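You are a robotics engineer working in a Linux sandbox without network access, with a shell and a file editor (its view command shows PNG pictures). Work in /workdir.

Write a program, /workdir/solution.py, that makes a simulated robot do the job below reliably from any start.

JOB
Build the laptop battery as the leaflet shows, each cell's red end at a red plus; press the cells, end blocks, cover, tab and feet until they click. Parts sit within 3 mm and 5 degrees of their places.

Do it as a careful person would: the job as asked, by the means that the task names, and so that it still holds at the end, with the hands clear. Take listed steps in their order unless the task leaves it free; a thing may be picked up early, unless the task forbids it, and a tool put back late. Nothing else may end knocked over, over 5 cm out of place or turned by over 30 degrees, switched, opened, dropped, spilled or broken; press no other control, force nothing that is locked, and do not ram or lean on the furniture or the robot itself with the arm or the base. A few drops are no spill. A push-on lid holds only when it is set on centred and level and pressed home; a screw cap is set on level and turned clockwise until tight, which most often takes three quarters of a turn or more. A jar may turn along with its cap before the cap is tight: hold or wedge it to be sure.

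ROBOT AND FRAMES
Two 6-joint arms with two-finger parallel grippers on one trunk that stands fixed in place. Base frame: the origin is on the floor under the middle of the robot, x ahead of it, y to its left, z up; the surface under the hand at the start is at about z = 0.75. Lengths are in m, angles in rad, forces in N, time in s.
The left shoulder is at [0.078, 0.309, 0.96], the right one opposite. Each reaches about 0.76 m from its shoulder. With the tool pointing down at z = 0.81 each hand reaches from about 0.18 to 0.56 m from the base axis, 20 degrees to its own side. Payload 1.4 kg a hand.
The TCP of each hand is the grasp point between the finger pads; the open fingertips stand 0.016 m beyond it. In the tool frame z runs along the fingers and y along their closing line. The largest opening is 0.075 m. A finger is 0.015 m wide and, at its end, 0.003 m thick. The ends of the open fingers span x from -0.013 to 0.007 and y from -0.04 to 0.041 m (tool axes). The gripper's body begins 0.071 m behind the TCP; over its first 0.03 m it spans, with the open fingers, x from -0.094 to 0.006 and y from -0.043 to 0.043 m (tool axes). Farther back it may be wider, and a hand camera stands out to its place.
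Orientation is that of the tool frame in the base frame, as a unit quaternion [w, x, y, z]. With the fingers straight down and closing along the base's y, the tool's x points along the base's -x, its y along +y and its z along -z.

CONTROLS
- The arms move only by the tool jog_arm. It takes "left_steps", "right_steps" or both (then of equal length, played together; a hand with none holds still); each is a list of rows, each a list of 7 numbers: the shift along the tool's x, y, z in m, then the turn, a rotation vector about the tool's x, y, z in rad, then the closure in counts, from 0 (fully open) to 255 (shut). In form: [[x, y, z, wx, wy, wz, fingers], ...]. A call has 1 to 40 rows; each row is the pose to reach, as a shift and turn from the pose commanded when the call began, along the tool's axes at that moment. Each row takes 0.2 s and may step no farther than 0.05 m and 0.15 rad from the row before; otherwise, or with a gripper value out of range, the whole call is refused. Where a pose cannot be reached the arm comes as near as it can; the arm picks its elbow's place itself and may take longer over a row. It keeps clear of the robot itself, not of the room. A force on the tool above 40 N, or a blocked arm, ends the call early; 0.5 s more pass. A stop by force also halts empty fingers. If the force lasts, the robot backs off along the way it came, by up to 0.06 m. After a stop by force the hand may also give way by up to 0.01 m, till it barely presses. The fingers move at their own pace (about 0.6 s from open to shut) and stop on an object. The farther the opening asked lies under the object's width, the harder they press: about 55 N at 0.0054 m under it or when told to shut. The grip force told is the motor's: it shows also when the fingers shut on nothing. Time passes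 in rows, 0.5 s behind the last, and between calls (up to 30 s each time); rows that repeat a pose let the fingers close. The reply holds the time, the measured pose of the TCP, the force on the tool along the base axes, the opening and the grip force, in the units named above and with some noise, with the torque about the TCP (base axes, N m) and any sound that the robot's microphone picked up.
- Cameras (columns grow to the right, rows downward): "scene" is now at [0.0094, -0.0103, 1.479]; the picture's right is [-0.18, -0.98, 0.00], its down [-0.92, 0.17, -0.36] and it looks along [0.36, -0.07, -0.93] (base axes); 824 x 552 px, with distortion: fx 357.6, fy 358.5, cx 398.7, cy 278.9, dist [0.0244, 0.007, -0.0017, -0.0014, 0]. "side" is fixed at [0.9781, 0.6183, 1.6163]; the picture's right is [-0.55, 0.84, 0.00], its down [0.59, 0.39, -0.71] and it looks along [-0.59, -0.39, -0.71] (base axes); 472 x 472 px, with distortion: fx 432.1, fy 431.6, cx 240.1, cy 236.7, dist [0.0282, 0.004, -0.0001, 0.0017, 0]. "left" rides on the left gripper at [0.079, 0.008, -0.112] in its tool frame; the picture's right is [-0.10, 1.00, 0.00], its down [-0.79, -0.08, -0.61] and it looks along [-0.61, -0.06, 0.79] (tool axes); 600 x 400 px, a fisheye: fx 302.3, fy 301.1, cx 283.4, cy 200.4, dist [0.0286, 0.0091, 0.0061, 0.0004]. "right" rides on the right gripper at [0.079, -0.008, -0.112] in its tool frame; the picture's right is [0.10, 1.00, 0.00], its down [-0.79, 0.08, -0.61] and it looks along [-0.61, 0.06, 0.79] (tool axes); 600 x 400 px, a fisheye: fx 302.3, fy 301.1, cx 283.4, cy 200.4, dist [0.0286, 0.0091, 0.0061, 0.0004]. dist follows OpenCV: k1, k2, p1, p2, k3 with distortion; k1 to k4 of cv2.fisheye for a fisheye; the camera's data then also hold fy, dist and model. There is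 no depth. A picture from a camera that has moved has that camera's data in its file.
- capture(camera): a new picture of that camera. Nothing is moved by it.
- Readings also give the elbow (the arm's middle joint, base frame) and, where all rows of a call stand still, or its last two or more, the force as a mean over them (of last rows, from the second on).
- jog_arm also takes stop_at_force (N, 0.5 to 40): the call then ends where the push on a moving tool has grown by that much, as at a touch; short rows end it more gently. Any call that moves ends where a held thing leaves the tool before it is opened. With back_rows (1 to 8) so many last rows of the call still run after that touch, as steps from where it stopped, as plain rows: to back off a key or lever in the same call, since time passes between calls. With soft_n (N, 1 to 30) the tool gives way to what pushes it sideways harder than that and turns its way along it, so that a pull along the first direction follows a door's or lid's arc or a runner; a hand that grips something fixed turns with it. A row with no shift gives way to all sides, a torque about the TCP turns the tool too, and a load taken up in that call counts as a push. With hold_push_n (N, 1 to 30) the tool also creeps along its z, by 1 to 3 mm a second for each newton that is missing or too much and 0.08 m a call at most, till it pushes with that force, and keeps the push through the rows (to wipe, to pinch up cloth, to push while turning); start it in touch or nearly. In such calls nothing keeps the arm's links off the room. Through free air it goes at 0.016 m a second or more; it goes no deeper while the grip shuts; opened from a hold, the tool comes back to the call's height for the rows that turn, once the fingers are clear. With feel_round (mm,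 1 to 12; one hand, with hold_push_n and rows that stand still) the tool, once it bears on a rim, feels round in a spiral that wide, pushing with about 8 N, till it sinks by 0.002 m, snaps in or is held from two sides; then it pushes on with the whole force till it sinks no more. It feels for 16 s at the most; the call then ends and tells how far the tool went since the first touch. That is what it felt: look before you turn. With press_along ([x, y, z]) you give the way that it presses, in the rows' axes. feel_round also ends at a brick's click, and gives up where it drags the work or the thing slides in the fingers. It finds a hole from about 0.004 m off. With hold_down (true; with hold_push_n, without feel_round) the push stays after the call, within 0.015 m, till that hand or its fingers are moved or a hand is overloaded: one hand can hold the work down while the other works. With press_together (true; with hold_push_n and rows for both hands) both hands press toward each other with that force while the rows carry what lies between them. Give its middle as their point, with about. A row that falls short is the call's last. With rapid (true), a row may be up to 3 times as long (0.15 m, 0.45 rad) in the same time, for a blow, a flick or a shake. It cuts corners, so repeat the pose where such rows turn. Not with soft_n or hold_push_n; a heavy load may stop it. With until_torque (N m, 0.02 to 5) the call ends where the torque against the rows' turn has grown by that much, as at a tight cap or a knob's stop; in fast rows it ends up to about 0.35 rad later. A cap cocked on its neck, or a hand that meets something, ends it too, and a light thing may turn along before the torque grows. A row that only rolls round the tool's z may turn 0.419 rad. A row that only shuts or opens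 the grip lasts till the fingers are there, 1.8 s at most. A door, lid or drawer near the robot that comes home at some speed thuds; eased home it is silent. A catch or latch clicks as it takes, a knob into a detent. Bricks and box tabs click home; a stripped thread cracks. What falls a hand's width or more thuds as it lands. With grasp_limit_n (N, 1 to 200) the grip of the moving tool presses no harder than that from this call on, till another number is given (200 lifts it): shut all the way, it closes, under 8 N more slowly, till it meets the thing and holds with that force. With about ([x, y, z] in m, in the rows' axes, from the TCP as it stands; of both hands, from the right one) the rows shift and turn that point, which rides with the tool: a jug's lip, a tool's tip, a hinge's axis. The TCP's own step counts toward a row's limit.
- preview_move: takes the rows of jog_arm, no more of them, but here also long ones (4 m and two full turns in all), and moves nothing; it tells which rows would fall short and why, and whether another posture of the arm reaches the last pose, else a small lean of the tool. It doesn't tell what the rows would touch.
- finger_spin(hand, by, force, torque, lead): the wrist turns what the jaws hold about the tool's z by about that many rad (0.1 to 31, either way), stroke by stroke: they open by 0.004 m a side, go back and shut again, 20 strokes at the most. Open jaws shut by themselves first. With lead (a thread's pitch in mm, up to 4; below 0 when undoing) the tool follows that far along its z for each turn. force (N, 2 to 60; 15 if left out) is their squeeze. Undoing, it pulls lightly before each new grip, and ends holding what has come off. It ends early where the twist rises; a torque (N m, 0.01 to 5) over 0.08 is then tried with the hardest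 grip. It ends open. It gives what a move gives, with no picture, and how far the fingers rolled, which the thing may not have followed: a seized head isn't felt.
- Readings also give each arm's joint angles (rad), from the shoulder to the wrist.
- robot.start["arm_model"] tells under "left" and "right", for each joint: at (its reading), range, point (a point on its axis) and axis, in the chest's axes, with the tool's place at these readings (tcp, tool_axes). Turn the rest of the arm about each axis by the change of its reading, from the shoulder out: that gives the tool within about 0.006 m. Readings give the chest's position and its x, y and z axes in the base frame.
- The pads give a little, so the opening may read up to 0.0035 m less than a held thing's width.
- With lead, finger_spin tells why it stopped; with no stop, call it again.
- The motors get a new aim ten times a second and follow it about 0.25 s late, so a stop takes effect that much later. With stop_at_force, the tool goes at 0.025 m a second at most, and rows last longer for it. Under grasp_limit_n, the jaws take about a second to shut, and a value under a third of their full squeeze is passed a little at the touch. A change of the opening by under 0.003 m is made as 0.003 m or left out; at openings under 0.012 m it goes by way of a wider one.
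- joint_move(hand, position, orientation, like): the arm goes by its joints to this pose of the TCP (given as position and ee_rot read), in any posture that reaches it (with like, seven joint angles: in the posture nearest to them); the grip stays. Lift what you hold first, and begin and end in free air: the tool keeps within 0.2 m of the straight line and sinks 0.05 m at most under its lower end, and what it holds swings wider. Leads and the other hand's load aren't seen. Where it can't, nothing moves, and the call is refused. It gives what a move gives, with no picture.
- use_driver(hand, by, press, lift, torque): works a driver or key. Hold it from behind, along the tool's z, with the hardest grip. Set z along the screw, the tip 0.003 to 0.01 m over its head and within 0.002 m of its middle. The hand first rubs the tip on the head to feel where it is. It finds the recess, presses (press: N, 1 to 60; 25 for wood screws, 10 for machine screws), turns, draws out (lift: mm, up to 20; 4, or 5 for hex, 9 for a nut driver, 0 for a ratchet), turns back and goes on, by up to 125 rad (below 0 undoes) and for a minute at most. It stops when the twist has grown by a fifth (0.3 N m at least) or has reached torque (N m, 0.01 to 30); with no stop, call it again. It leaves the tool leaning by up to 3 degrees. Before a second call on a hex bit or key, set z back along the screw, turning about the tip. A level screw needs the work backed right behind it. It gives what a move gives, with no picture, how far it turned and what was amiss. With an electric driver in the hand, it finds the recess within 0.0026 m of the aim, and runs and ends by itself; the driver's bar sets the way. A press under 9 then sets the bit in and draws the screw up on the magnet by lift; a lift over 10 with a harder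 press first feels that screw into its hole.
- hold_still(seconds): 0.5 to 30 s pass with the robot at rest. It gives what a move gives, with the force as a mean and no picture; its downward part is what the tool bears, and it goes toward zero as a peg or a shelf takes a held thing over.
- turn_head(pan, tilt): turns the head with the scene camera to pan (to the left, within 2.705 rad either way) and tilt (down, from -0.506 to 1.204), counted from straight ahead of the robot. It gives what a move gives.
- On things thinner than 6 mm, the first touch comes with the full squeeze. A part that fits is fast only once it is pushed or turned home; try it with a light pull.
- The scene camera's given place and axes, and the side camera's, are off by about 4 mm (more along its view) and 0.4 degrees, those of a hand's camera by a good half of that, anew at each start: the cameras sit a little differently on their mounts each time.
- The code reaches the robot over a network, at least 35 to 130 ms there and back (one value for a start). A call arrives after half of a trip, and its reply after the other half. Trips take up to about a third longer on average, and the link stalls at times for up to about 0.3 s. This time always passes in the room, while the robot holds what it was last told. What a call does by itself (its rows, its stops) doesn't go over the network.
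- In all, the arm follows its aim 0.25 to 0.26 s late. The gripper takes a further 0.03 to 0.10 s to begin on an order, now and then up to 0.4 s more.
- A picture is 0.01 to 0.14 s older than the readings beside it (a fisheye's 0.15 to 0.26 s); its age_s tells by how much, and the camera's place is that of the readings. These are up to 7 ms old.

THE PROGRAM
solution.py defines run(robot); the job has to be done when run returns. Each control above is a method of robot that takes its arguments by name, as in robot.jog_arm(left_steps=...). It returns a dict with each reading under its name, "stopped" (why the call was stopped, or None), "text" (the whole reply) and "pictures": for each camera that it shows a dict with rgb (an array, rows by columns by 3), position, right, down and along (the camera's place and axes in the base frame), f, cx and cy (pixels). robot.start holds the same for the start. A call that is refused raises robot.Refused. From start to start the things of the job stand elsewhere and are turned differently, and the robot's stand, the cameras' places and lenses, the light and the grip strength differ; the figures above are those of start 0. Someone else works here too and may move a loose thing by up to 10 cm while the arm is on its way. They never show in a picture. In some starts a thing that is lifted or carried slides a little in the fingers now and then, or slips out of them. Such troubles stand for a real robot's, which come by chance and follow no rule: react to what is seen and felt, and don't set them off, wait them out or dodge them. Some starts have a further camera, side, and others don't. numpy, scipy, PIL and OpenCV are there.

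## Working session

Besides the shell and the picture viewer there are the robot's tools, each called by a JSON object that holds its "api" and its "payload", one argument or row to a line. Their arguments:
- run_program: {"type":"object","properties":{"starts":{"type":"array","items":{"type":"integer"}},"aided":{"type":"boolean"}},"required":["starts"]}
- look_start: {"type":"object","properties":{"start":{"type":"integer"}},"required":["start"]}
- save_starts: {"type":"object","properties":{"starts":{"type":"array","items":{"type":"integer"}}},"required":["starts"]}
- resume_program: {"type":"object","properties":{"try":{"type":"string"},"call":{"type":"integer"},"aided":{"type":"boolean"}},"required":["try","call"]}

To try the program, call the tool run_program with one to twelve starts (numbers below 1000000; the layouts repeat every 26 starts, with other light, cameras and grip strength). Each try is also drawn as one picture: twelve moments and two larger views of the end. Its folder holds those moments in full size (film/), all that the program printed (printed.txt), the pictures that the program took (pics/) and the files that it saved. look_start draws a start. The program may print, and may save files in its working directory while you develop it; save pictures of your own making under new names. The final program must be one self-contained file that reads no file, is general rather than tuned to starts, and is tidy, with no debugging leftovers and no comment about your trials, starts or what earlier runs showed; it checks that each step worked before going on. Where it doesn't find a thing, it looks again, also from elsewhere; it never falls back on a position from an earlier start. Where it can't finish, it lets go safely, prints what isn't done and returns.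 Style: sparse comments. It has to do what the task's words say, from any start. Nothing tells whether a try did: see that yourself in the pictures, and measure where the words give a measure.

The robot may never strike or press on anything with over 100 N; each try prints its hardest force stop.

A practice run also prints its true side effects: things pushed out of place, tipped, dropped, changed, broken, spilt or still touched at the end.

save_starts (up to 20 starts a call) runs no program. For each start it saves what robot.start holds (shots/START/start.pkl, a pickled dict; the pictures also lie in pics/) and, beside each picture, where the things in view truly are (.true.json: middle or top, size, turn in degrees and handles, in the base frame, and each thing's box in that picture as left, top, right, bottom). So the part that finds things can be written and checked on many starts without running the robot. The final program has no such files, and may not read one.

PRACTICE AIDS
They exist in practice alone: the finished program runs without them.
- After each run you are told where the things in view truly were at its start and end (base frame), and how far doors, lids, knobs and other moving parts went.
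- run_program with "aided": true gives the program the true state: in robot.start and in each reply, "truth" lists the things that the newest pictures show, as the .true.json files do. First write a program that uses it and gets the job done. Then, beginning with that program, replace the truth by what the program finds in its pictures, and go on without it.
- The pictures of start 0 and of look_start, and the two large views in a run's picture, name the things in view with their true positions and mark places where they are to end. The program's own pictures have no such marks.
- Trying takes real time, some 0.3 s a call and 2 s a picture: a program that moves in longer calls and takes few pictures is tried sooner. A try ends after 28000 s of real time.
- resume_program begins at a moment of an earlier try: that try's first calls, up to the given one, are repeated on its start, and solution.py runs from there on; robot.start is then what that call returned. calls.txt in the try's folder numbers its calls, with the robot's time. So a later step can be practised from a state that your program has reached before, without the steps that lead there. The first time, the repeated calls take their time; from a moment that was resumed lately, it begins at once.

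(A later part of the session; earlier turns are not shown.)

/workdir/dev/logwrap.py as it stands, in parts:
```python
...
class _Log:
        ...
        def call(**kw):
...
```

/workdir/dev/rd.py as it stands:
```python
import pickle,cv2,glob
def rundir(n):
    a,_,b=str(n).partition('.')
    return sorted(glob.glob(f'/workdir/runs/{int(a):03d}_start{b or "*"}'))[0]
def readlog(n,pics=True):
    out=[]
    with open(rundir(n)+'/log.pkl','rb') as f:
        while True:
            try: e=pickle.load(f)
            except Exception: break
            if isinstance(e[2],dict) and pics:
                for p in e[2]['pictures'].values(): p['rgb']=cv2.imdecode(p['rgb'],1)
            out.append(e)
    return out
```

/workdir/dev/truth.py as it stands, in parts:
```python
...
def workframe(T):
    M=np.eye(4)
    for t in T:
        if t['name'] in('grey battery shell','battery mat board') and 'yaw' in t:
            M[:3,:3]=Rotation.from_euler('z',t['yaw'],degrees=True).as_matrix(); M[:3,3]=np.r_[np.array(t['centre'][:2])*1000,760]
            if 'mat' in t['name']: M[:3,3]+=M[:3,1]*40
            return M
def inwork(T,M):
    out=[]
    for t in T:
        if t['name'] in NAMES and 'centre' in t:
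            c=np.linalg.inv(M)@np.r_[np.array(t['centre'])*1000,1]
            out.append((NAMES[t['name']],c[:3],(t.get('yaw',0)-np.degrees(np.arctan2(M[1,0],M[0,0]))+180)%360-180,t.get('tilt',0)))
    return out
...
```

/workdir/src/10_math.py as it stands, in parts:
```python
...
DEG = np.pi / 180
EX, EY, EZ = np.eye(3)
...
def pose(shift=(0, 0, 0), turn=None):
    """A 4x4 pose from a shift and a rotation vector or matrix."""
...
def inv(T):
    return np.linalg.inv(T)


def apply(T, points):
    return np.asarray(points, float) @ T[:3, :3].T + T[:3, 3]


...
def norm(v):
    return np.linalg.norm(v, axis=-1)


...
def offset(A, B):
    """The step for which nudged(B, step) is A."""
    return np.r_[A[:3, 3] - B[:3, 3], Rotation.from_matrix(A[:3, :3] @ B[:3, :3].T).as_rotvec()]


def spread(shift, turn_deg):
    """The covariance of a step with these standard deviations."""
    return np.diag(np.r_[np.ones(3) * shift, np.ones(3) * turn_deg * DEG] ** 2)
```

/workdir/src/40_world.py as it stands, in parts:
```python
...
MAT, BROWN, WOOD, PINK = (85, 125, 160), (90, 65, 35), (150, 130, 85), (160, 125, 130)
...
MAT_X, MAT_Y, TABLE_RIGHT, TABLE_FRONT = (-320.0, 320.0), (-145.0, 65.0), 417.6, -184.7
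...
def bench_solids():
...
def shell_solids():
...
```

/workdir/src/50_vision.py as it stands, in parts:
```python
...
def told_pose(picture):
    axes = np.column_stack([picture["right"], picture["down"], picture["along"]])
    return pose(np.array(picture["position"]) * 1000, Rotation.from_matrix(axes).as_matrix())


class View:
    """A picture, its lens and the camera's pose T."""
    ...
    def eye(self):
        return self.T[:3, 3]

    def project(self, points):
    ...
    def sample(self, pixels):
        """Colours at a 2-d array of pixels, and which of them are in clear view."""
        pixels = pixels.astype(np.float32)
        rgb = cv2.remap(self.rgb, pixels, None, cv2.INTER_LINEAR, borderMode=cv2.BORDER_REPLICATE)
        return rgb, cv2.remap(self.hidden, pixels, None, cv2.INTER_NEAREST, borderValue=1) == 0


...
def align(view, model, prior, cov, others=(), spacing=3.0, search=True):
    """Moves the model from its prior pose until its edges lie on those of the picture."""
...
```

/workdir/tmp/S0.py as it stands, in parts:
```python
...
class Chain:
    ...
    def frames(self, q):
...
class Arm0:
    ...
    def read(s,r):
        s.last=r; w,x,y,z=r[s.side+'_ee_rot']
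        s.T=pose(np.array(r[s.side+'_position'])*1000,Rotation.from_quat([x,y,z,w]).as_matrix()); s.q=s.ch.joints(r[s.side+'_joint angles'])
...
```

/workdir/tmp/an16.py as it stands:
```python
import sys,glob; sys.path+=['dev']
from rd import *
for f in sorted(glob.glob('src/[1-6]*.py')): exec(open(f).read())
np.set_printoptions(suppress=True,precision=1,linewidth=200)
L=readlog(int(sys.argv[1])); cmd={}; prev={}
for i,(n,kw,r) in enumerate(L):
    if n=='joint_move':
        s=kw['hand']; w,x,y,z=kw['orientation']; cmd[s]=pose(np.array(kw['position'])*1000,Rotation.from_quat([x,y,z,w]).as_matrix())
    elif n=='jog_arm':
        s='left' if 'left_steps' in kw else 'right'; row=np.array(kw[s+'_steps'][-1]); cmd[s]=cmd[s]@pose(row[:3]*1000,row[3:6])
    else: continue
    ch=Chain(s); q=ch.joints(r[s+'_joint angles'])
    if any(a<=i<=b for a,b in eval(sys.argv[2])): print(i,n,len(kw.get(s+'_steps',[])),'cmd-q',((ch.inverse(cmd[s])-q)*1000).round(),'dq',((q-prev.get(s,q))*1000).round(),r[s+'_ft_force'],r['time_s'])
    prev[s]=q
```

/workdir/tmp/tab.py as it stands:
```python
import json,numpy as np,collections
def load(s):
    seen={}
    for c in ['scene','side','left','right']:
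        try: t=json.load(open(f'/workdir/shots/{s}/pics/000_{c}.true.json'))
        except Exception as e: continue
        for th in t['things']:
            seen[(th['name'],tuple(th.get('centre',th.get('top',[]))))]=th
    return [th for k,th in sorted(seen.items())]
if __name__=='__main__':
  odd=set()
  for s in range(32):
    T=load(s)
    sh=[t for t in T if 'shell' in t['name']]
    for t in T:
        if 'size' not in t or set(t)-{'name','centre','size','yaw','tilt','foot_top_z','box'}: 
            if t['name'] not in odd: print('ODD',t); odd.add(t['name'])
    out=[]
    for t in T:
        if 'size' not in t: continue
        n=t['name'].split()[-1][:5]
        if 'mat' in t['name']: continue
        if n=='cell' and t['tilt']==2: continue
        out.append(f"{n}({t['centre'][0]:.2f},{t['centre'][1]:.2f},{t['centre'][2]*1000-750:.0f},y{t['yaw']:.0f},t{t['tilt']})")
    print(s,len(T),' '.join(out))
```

View /workdir/tmp/a.png

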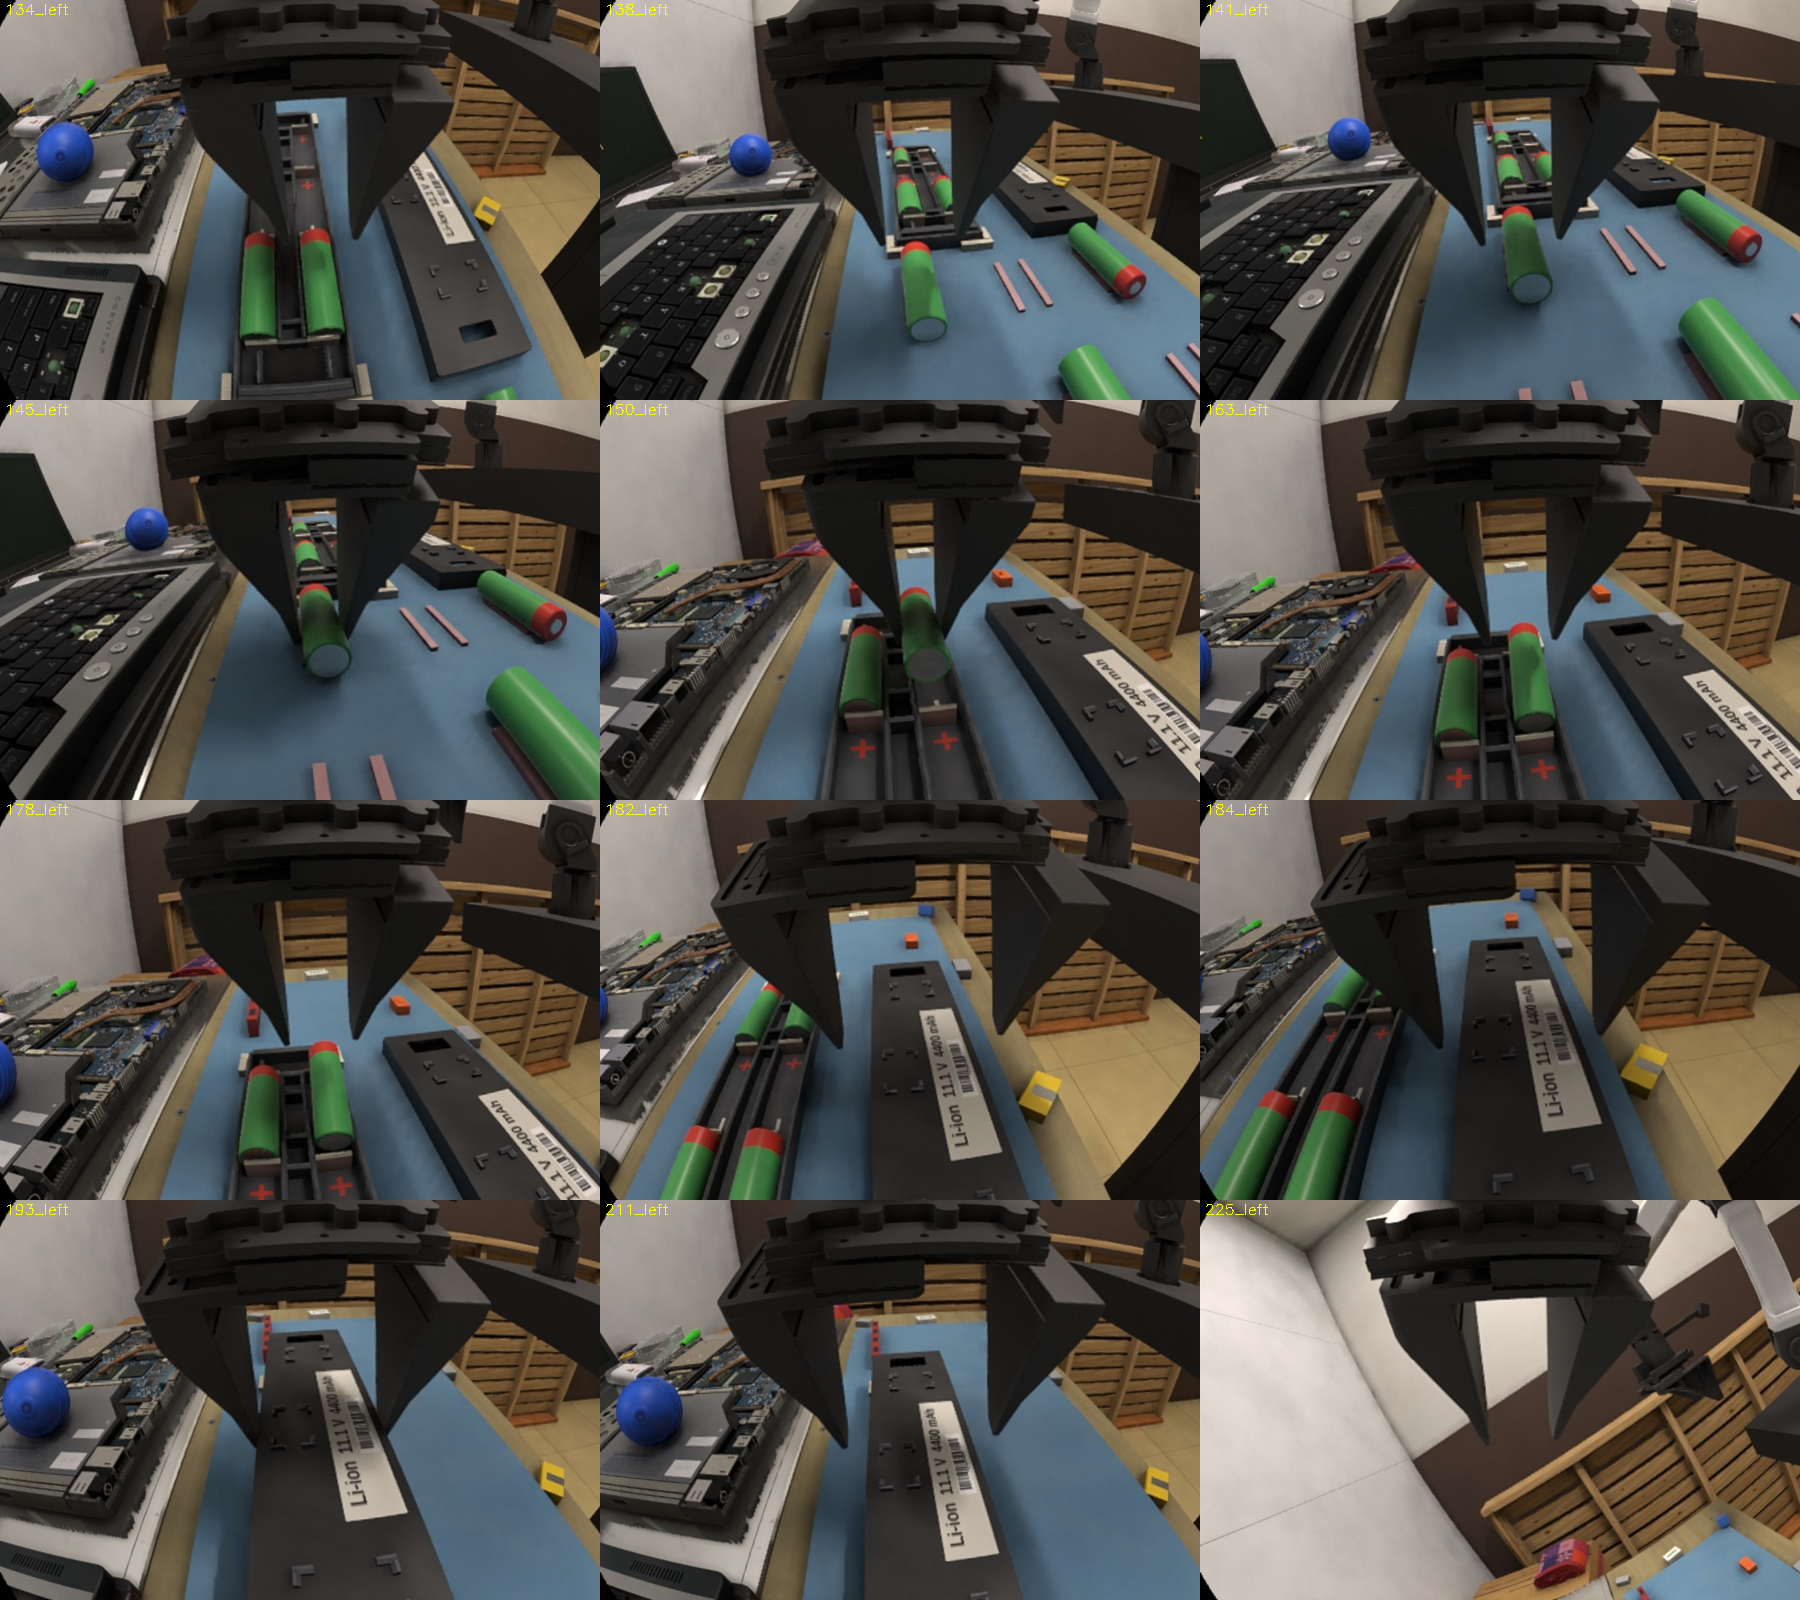

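```bash
cd /workdir; sed -i 's/readlog(int(sys.argv\[1\]))/readlog(sys.argv[1],False)/' tmp/an16.py; python3 tmp/an16.py 18.31 '[(178,197)]'; python3 - <<'EOF'
import sys; sys.path+=['dev']
from rd import *
L=readlog('18.31',False)
for i in (189,190,191,192): print(i,L[i][0],L[i][2]['text'][:420])
EOF
tail -22 runs/018_start31/calls.txt | cut -c1-150; ls runs/018_start31/pics | grep png | tail -6
```

```text
178 jog_arm 6 cmd-q [  6. -32. -21.  20.  13.   9.] dq [  2. -28. -53.  72.   2.   0.] [-0.6, 0.9, -4.1] 254.6
180 jog_arm 5 cmd-q [ -4.  19.   9. -10.   9.  -7.] dq [ -7.  19.  19. -32.   5.  -4.] [-1.2, 2.0, 2.7] 256.5
181 jog_arm 4 cmd-q [ -7.  36.  17. -21. -15.   1.] dq [ -2.   2.  23. -28.  -3.  -3.] [1.9, -0.5, 5.7] 258.5
182 jog_arm 3 cmd-q [ -1.  71.  29.  28. -12.  -0.] dq [0. 1. 2. 0. 2. 0.] [3.8, -2.8, 11.7] 259.7
183 jog_arm 3 cmd-q [  0. 108.  50.  48. -18.  -0.] dq [-2.  2.  2.  0. -2.  0.] [0.0, -0.7, 16.0] 260.9
184 jog_arm 3 cmd-q [  0. 137.  71.  60. -26.  -0.] dq [ 0.  4. -2.  6.  2.  0.] [0.8, -0.5, 20.3] 262.1
185 jog_arm 3 cmd-q [ -0. 162.  81.  73. -31.  -0.] dq [0. 1. 5. 1. 0. 0.] [0.7, -0.4, 26.2] 263.3
186 jog_arm 3 cmd-q [ -1. 173. 102.  79. -36.  -2.] dq [ 0. 14. -5.  7.  0.  2.] [-2.2, 2.8, 27.4] 264.6
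187 jog_arm 3 cmd-q [  1. 199. 115.  93. -41.  -0.] dq [-2.  0.  2.  0.  0. -2.] [3.3, -2.8, 31.0] 265.8
188 jog_arm 3 cmd-q [  1. 217. 127. 102. -45.  -3.] dq [0. 2. 0. 2. 0. 2.] [1.6, -0.6, 33.7] 267.0
189 jog_arm 6 cmd-q [  -7.  313. -117.  225.  -38.    3.] dq [  11. -337.  113. -241.   36.   -5.] [5.4, -5.8, 1.4] 269.3
190 jog_arm 10 cmd-q [ -24.  412. -340.  345.  -46.   13.] dq [  19. -387.  209. -221.   35.  -20.] [-1.6, -0.6, -4.7] 271.9
191 jog_arm 2 cmd-q [ -26.  412. -340.  345.  -50.   14.] dq [ 2.  0.  0.  0.  4. -1.] [1.6, -2.3, -1.8] 273.1
193 jog_arm 2 cmd-q [ -26.  412. -340.  345.  -50.   14.] dq [0. 0. 0. 0. 0. 0.] [1.3, -2.7, -1.4] 274.3
194 jog_arm 11 cmd-q [ -70.  523. -501.  417.  -86.   44.] dq [  66. -440.  175. -157.   77.  -51.] [-1.6, -1.8, -3.3] 277.1
195 jog_arm 23 cmd-q [-178. -108. -258.  362. -453. -190.] dq [1440.   36.  847.  637.   -2.  -59.] [1.9, -0.2, 1.6] 282.4
197 jog_arm 2 cmd-q [-178. -114. -258.  361. -451. -190.] dq [ 0.  6.  0.  1. -2.  0.] [1.2, -2.6, 0.6] 283.5
189 jog_arm time_s: 269.3
left_position: [0.4769, -0.0964, 0.9562]
left_ee_rot: [0.342, 0.721, 0.59, -0.12]
left_ft_force: [5.4, -5.8, 1.4]
left_torque: [0.12, 0.0, 0.03]
left_grip_width: 0.0057
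left_gripper_force: 0.0
left_joint angles: [0.726, 0.705, 0.0, 1.103, 0.656, 1.243, -0.929]
left_elbow: [0.2029, 0.173, 1.1611]
right_position: [0.2001, -0.4302, 0.961]
right_ee_rot: [-0.005, 0.004, 1.0, 0.002]
right_ft_force: [-0.1, -0.
190 jog_arm time_s: 271.9
left_position: [0.4617, -0.0773, 1.1178]
left_ee_rot: [0.517, 0.675, 0.517, -0.103]
left_ft_force: [-1.6, -0.6, -4.7]
left_mean force: [-0.8, -0.46, -4.38]
left_torque: [-0.09, -0.13, 0.05]
left_grip_width: 0.0057
left_gripper_force: 0.1
left_joint angles: [0.707, 0.318, 0.0, 1.312, 0.435, 1.208, -0.909]
left_elbow: [0.138, 0.2341, 1.211]
right_position: [0.2001, -0.4302, 0.961]
right_ee_rot: [-0.005, 0
191 jog_arm time_s: 273.1
left_position: [0.4617, -0.077, 1.1178]
left_ee_rot: [0.518, 0.674, 0.517, -0.104]
left_ft_force: [1.6, -2.3, -1.8]
left_mean force: [1.07, -1.73, -2.22]
left_torque: [0.01, -0.1, 0.07]
left_grip_width: 0.0297
left_gripper_force: 0.0
left_joint angles: [0.705, 0.318, 0.0, 1.312, 0.435, 1.204, -0.908]
left_elbow: [0.138, 0.2341, 1.211]
right_position: [0.2001, -0.4302, 0.961]
right_ee_rot: [-0.005, 0.004
192 capture taken
176 251.5 s jog_arm
177 252.8 s jog_arm
178 254.6 s jog_arm
179 254.7 s capture
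180 256.5 s jog_arm
181 258.5 s jog_arm
182 259.7 s jog_arm
183 260.9 s jog_arm
184 262.1 s jog_arm
185 263.3 s jog_arm
186 264.6 s jog_arm
187 265.8 s jog_arm
188 267.0 s jog_arm
189 269.3 s jog_arm
190 271.9 s jog_arm
191 273.1 s jog_arm
192 273.2 s capture
193 274.3 s jog_arm
194 277.1 s jog_arm
195 282.4 s jog_arm
196 282.5 s capture
197 283.5 s jog_arm
184_left.png
189_left.png
193_left.png
211_left.png
225_left.png
230_scene.png
```

```bash
cd /workdir; python3 - <<'EOF'
import sys,glob; sys.path+=['dev']
from rd import *
for f in sorted(glob.glob('src/[1-6]*.py')): exec(open(f).read())
np.set_printoptions(suppress=True,precision=1,linewidth=200)
L=readlog('18.31',False)
print(L[188][2]['text'],L[188][2]['stopped'])
for run,rng in (('18.31',[*range(140,148),*range(183,191)]),('18.57',range(122,129))):
  L=readlog(run,False); cmd={}
  for i,(n,kw,r) in enumerate(L):
    if n=='joint_move':
        s=kw['hand']; w,x,y,z=kw['orientation']; cmd[s]=pose(np.array(kw['position'])*1000,Rotation.from_quat([x,y,z,w]).as_matrix())
    elif n=='jog_arm':
        s='left' if 'left_steps' in kw else 'right'; row=np.array(kw[s+'_steps'][-1]); cmd[s]=cmd[s]@pose(row[:3]*1000,row[3:6])
    else: continue
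    w,x,y,z=r[s+'_ee_rot']; T=pose(np.array(r[s+'_position'])*1000,Rotation.from_quat([x,y,z,w]).as_matrix()); o=offset(cmd[s],T)
    if i in rng: print(run,i,o[:3],norm(o[:3]).round(),(norm(o[3:])).round(3),r[s+'_ft_force'],r[s+'_torque'])
EOF
```

```text
time_s: 267.0
left_position: [0.4359, -0.0596, 0.7944]
left_ee_rot: [0.119, 0.74, 0.649, -0.133]
left_ft_force: [1.6, -0.6, 33.7]
left_torque: [-0.01, -0.06, 0.02]
left_grip_width: 0.006
left_gripper_force: 1.2
left_joint angles: [0.737, 1.042, 0.0, 0.99, 0.897, 1.279, -0.934]
left_elbow: [0.2438, 0.1333, 1.0929]
right_position: [0.2002, -0.4303, 0.961]
right_ee_rot: [-0.004, 0.004, 1.0, 0.001]
right_ft_force: [3.4, -1.8, 1.8]
right_torque: [-0.03, 0.04, -0.07]
right_grip_width: 0.075
right_gripper_force: 0.1
right_joint angles: [-0.616, -0.164, 0.0, 2.053, 1.262, 1.574, -0.607]
right_elbow: [0.0409, -0.287, 1.22]
left joints allow a turn about the tool's z of: [1.047, -3.142]
chest position: [-0.0005, 0.0001, 0.96]
chest axes: [[1.0, 0.0, 0.0005], [0.0, 1.0, -0.0001], [-0.0005, 0.0001, 1.0]]
head pan, tilt: [-0.192, 1.073] None
18.31 140 [-40.1  52.6 -81.4] 105.0 0.281 [-4.5, 3.0, 16.3] [0.0, 0.1, 0.01]
18.31 141 [-54.2  71.1 -99.5] 134.0 0.368 [0.0, 0.5, 22.2] [0.0, 0.11, 0.1]
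18.31 142 [ -66.    87.7 -112.6] 157.0 0.436 [0.2, -0.1, 25.0] [0.07, 0.15, 0.0]
18.31 143 [ -78.3  103.4 -121.1] 177.0 0.503 [2.2, -2.8, 28.5] [-0.06, 0.08, 0.08]
18.31 144 [ -91.2  120.5 -132.3] 201.0 0.576 [2.8, -3.7, 30.6] [-0.03, 0.12, 0.06]
18.31 145 [-100.3  134.1 -139.3] 218.0 0.633 [5.0, -4.3, 35.0] [-0.05, 0.13, 0.02]
18.31 146 [-1.  -0.  -1.2] 2.0 0.003 [3.9, -1.7, 3.3] [0.08, 0.07, 0.0]
18.31 147 [ 1.4 -4.4 22.9] 23.0 0.032 [1.7, -0.3, -3.5] [-0.09, -0.04, -0.02]
18.31 183 [-33.3  34.4 -65.8] 81.0 0.206 [0.0, -0.7, 16.0] [0.07, 0.09, -0.02]
18.31 184 [-45.4  45.8 -82.3] 105.0 0.269 [0.8, -0.5, 20.3] [0.13, 0.1, 0.01]
18.31 185 [-54.2  55.4 -93.8] 122.0 0.316 [0.7, -0.4, 26.2] [0.05, 0.05, 0.04]
18.31 186 [ -62.9   64.9 -100.7] 135.0 0.356 [-2.2, 2.8, 27.4] [-0.03, -0.04, 0.03]
18.31 187 [ -73.6   76.4 -111.8] 154.0 0.409 [3.3, -2.8, 31.0] [0.09, 0.01, 0.01]
18.31 188 [ -81.9   84.6 -119.5] 168.0 0.449 [1.6, -0.6, 33.7] [-0.01, -0.06, 0.02]
18.31 189 [ -33.2   32.3 -147.8] 155.0 0.421 [5.4, -5.8, 1.4] [0.12, 0.0, 0.03]
18.31 190 [  13.8  -20.2 -142.1] 144.0 0.413 [-1.6, -0.6, -4.7] [-0.09, -0.13, 0.05]
18.57 122 [-31.9 -14.1 -35.4] 50.0 0.131 [1.4, 0.9, 21.3] [-0.05, 0.0, -0.02]
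18.57 123 [-38.  -16.1 -40.8] 58.0 0.155 [-1.2, 0.6, 23.7] [-0.04, -0.04, -0.03]
18.57 124 [-42.8 -17.9 -44.3] 64.0 0.172 [-0.6, 1.1, 27.9] [-0.02, -0.12, -0.01]
18.57 125 [-48.6 -21.1 -48.5] 72.0 0.192 [2.5, 1.1, 30.4] [0.02, -0.16, 0.02]
18.57 126 [-53.8 -23.3 -52.5] 79.0 0.211 [1.5, 1.2, 33.4] [-0.06, -0.18, 0.0]
18.57 127 [-1.2  0.6  0.6] 1.0 0.006 [-4.9, -1.3, -0.9] [-0.01, -0.07, 0.0]
18.57 128 [2.6 5.2 9.9] 11.0 0.029 [0.8, 0.1, -3.8] [-0.02, -0.07, 0.03]
```

```bash
cd /workdir
cat > tmp/col1.py <<'EOF'
import sys,glob,pickle,time; sys.path+=['dev','tmp']
for f in sorted(glob.glob('src/[1-5]*.py')): exec(open(f).read())
from truth import *
np.set_printoptions(suppress=True,precision=2,linewidth=200)
def find_mat(picture):
    view = View(picture, told_pose(picture))
    best = None
    for yaw in np.arange(-135, -44, 2) * DEG:
        frame = pose((500, 0, 760), EZ * yaw)
        grid = np.stack([*np.meshgrid(np.arange(-750, 750, 5), np.arange(-450, 450, 5)), np.zeros((180, 300))], -1)
        rgb, seen = view.sample(view.project(apply(frame, grid)))
        blue = (np.clip((rgb[..., 2] - rgb[..., 0]) / (rgb.mean(2) + 40), 0, 0.25) * seen).astype(np.float32)
        score = 2 * cv2.boxFilter(blue, -1, (129, 43), normalize=False) - cv2.boxFilter(blue, -1, (141, 55), normalize=False)
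        if best is None or score.max() > best[0]:
            best = score.max(), frame @ pose(grid.reshape(-1, 3)[score.argmax()] - EY * np.mean(MAT_Y))
    view.T = inv(best[1]) @ view.T
    B=bench_solids()
    fit = align(view, B[1:]+shell_solids(), np.eye(4), spread(np.array([6, 6, 6]), np.array([0.4, 0.4, 1.5])), B[:1])
    T = best[1] @ fit.T
    view.T=inv(fit.T)@view.T
    return pose((*T[:2, 3], 760), EZ * np.arctan2(T[1, 0], T[0, 0])), view, fit
out=[]
for s in range(32):
    st=pickle.load(open(f'shots/{s}/start.pkl','rb')); T=load(s); M0=workframe(T)
    t=time.time(); M,v,fit=find_mat(st['pictures']['scene'])
    print(s,M[:2,3].round(),np.degrees(np.arctan2(M[1,0],M[0,0])).round(1),round(fit.score,2),None if M0 is None else (offset(M,M0)*[1,1,1,57,57,57])[[0,1,5]],round(time.time()-t,1),end=' ')
    if M0 is None:
        c=[c for n,c,y,t in inwork(T,M) if n=='cell' and abs((y+90)%180-90)<2.5]
        d=[min((p[:2]-(x,y) for x in (-182.3,-278.45) for y in (-97.8,-39.9,18)),key=norm) for p in c]
        M0=M@pose((*np.median(d,0),0)) if d else M
        print('\n    ',' '.join(f"{n}({c[0]:.0f},{c[1]:.0f},{c[2]:.0f},y{y:.0f}{',T%d'%t if t>3 and n!='cell' else ''})" for n,c,y,t in inwork(T,M0) if n!='shell' and not(n=='cell' and t==2 and abs((y+90)%180-90)<2)),end='')
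    lf=[t for t in T if 'leaflet' in t['name']]
    print([(apply(inv(M0),np.array(t['centre'])*1000).round(),round(t['yaw']-np.degrees(np.arctan2(M0[1,0],M0[0,0])))) for t in lf])
    out.append((s,M0,M,v.T))
pickle.dump(out,open('tmp/frames.pkl','wb'))
EOF
OMP_NUM_THREADS=1 python3 tmp/col1.py
```

```text
0 [460. -36.] -104.3 0.49 [ 1.05  2.37 -0.28] 0.3 []
1 [481.   9.] -88.0 0.5 [ 2.17  5.03 -0.02] 0.3 []
2 [437.  69.] -88.2 0.45 [4.42 7.7  0.78] 0.3 []
3 [480.  31.] -82.0 0.39 [ 0.97 -3.71 -0.05] 0.3 []
4 [554.  34.] -76.6 0.54 None 0.3 
     cover(-0,-97,8,y1) block(63,-164,2,y-27,T17) cell(-290,53,9,y-32) foot(61,83,-2,y-3,T90) foot(372,45,-5,y-56) tab(364,-84,-5,y59) board(207,26,9,y-12) gauge(189,-127,7,y-176) cutout(256,-38,9,y56)[(array([-586.,   -1.,  123.]), 21)]
5 [443. -56.] -90.3 0.4 [-3.7  -1.58 -0.3 ] 0.3 []
6 [563. -10.] -85.3 0.55 [-8.27 -2.44 -0.27] 0.3 [(array([-586.,    0.,  123.]), 20)]
7 [414. -66.] -94.3 0.44 [-5.38  7.44  0.74] 0.3 []
8 [521.  42.] -93.2 0.36 [-0.38  2.91  0.77] 0.3 []
9 [555. -87.] -90.5 0.5 [ 8.88 -3.27 -0.48] 0.3 [(array([-585.,    4.,  123.]), 20)]
10 [478.   4.] -87.6 0.46 [ 5.8  -1.54 -0.58] 0.3 []
11 [558.   4.] -91.0 0.52 None 0.3 
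     cover(-0,-98,8,y0) block(55,61,7,y-74) cell(-276,55,9,y16) foot(316,-171,-5,y-105) foot(156,-169,-5,y-139) tab(372,-137,-5,y70) board(379,-34,-1,y54) gauge(262,-56,7,y116) cutout(249,-166,-1,y50)[(array([-597.,    5.,  123.]), 18)]
12 [492.  55.] -80.2 0.5 None 0.3 
     cover(11,-106,8,y-167) block(203,-33,7,y-126) cell(-177,-129,10,y93) cell(-274,39,9,y10) foot(386,-99,-5,y-131) foot(378,-23,-5,y134) tab(187,-161,-5,y-70) board(321,19,9,y-176,T10) gauge(372,-144,-3,y-90) cutout(82,80,-1,y33)[(array([-585.,    0.,  123.]), 20)]
13 [ 529. -221.] -103.5 0.44 [ 5.83 -6.08  0.46] 0.3 [(array([-591.,   -6.,  123.]), 21)]
14 [457.   2.] -91.5 0.45 [-0.8   1.52 -0.47] 0.3 []
15 [525. 111.] -76.5 0.42 [-1.49 -0.28  0.46] 0.3 []
16 [413. -56.] -101.7 0.44 [-0.72  0.36  0.33] 0.3 []
17 [478.  21.] -87.0 0.41 [3.79 6.45 0.01] 0.3 []
18 [565.   1.] -84.4 0.5 None 0.3 
     cover(-0,-98,8,y0) block(132,57,7,y-93) cell(-298,-105,11,y-88) cell(-308,20,10,y-145) cell(-238,17,9,y89) foot(163,-171,-5,y-91) foot(257,-3,5,y110) tab(281,-60,5,y-124) board(347,-4,-1,y78) gauge(198,-57,7,y-176) cutout(356,-125,-1,y127)[(array([-586.,    0.,  123.]), 20)]
19 [ 597. -107.] -95.6 0.56 None 0.3 
     cover(-1,-99,8,y-0) block(334,19,-3,y-14) cell(-264,-96,11,y157) cell(-294,9,11,y-37) foot(282,-42,5,y-155) foot(91,70,3,y-138,T35) tab(96,-172,-5,y-32) board(329,-140,8,y7,T8) gauge(342,-83,-3,y-23) cutout(177,-72,9,y-73)[(array([-582.,    0.,  123.]), 20)]
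20 [461.   1.] -83.7 0.43 [-0.43 -2.77 -0.67] 0.3 []
21 [ 556. -120.] -92.5 0.52 [5.   7.2  0.55] 0.3 [(array([-586.,   -6.,  123.]), 20)]
22 [ 550. -116.] -99.0 0.5 [ 8.79 -2.52 -0.01] 0.3 []
23 [569. 100.] -85.6 0.51 None 0.2 
     cover(-1,-97,8,y1) block(314,-133,7,y-167) cell(-192,-136,9,y76) foot(379,-6,-5,y169) foot(95,84,-2,y32,T90) tab(234,-148,3,y131,T39) board(181,-107,9,y104) gauge(357,-51,-3,y78) cutout(366,-97,-1,y-120)[(array([-593.,    2.,  123.]), 19)]
24 [462. -39.] -88.9 0.47 [2.54 3.58 0.1 ] 0.3 [(array([-585.,   -2.,  123.]), 20)]
25 [417. -77.] -102.5 0.44 [ 0.81 -8.45 -0.48] 0.3 []
26 [465. -36.] -104.1 0.46 [ 6.2   2.43 -0.11] 0.3 []
27 [478.   4.] -88.7 0.44 [-1.44  0.09 -0.66] 0.2 []
28 [436.  58.] -89.0 0.48 [ 2.76 -3.24 -0.04] 0.3 []
29 [483.  35.] -82.1 0.44 [ 3.97  0.28 -0.13] 0.3 []
30 [564.  39.] -77.0 0.49 [ 8.24  2.5  -0.99] 0.3 []
31 [444. -55.] -90.1 0.45 [-3.07 -1.16 -0.13] 0.3 [(array([-586.,    0.,  123.]), 20)]
```

```bash
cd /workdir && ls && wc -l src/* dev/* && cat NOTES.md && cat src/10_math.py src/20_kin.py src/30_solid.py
```

```text
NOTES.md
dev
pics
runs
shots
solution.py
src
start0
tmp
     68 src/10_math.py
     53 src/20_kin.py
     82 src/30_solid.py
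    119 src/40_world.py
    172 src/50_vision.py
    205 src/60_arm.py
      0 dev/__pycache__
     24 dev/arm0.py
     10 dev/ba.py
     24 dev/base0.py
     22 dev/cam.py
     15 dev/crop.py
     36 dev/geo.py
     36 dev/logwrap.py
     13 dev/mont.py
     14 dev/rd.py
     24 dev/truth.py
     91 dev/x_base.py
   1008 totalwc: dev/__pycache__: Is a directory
```

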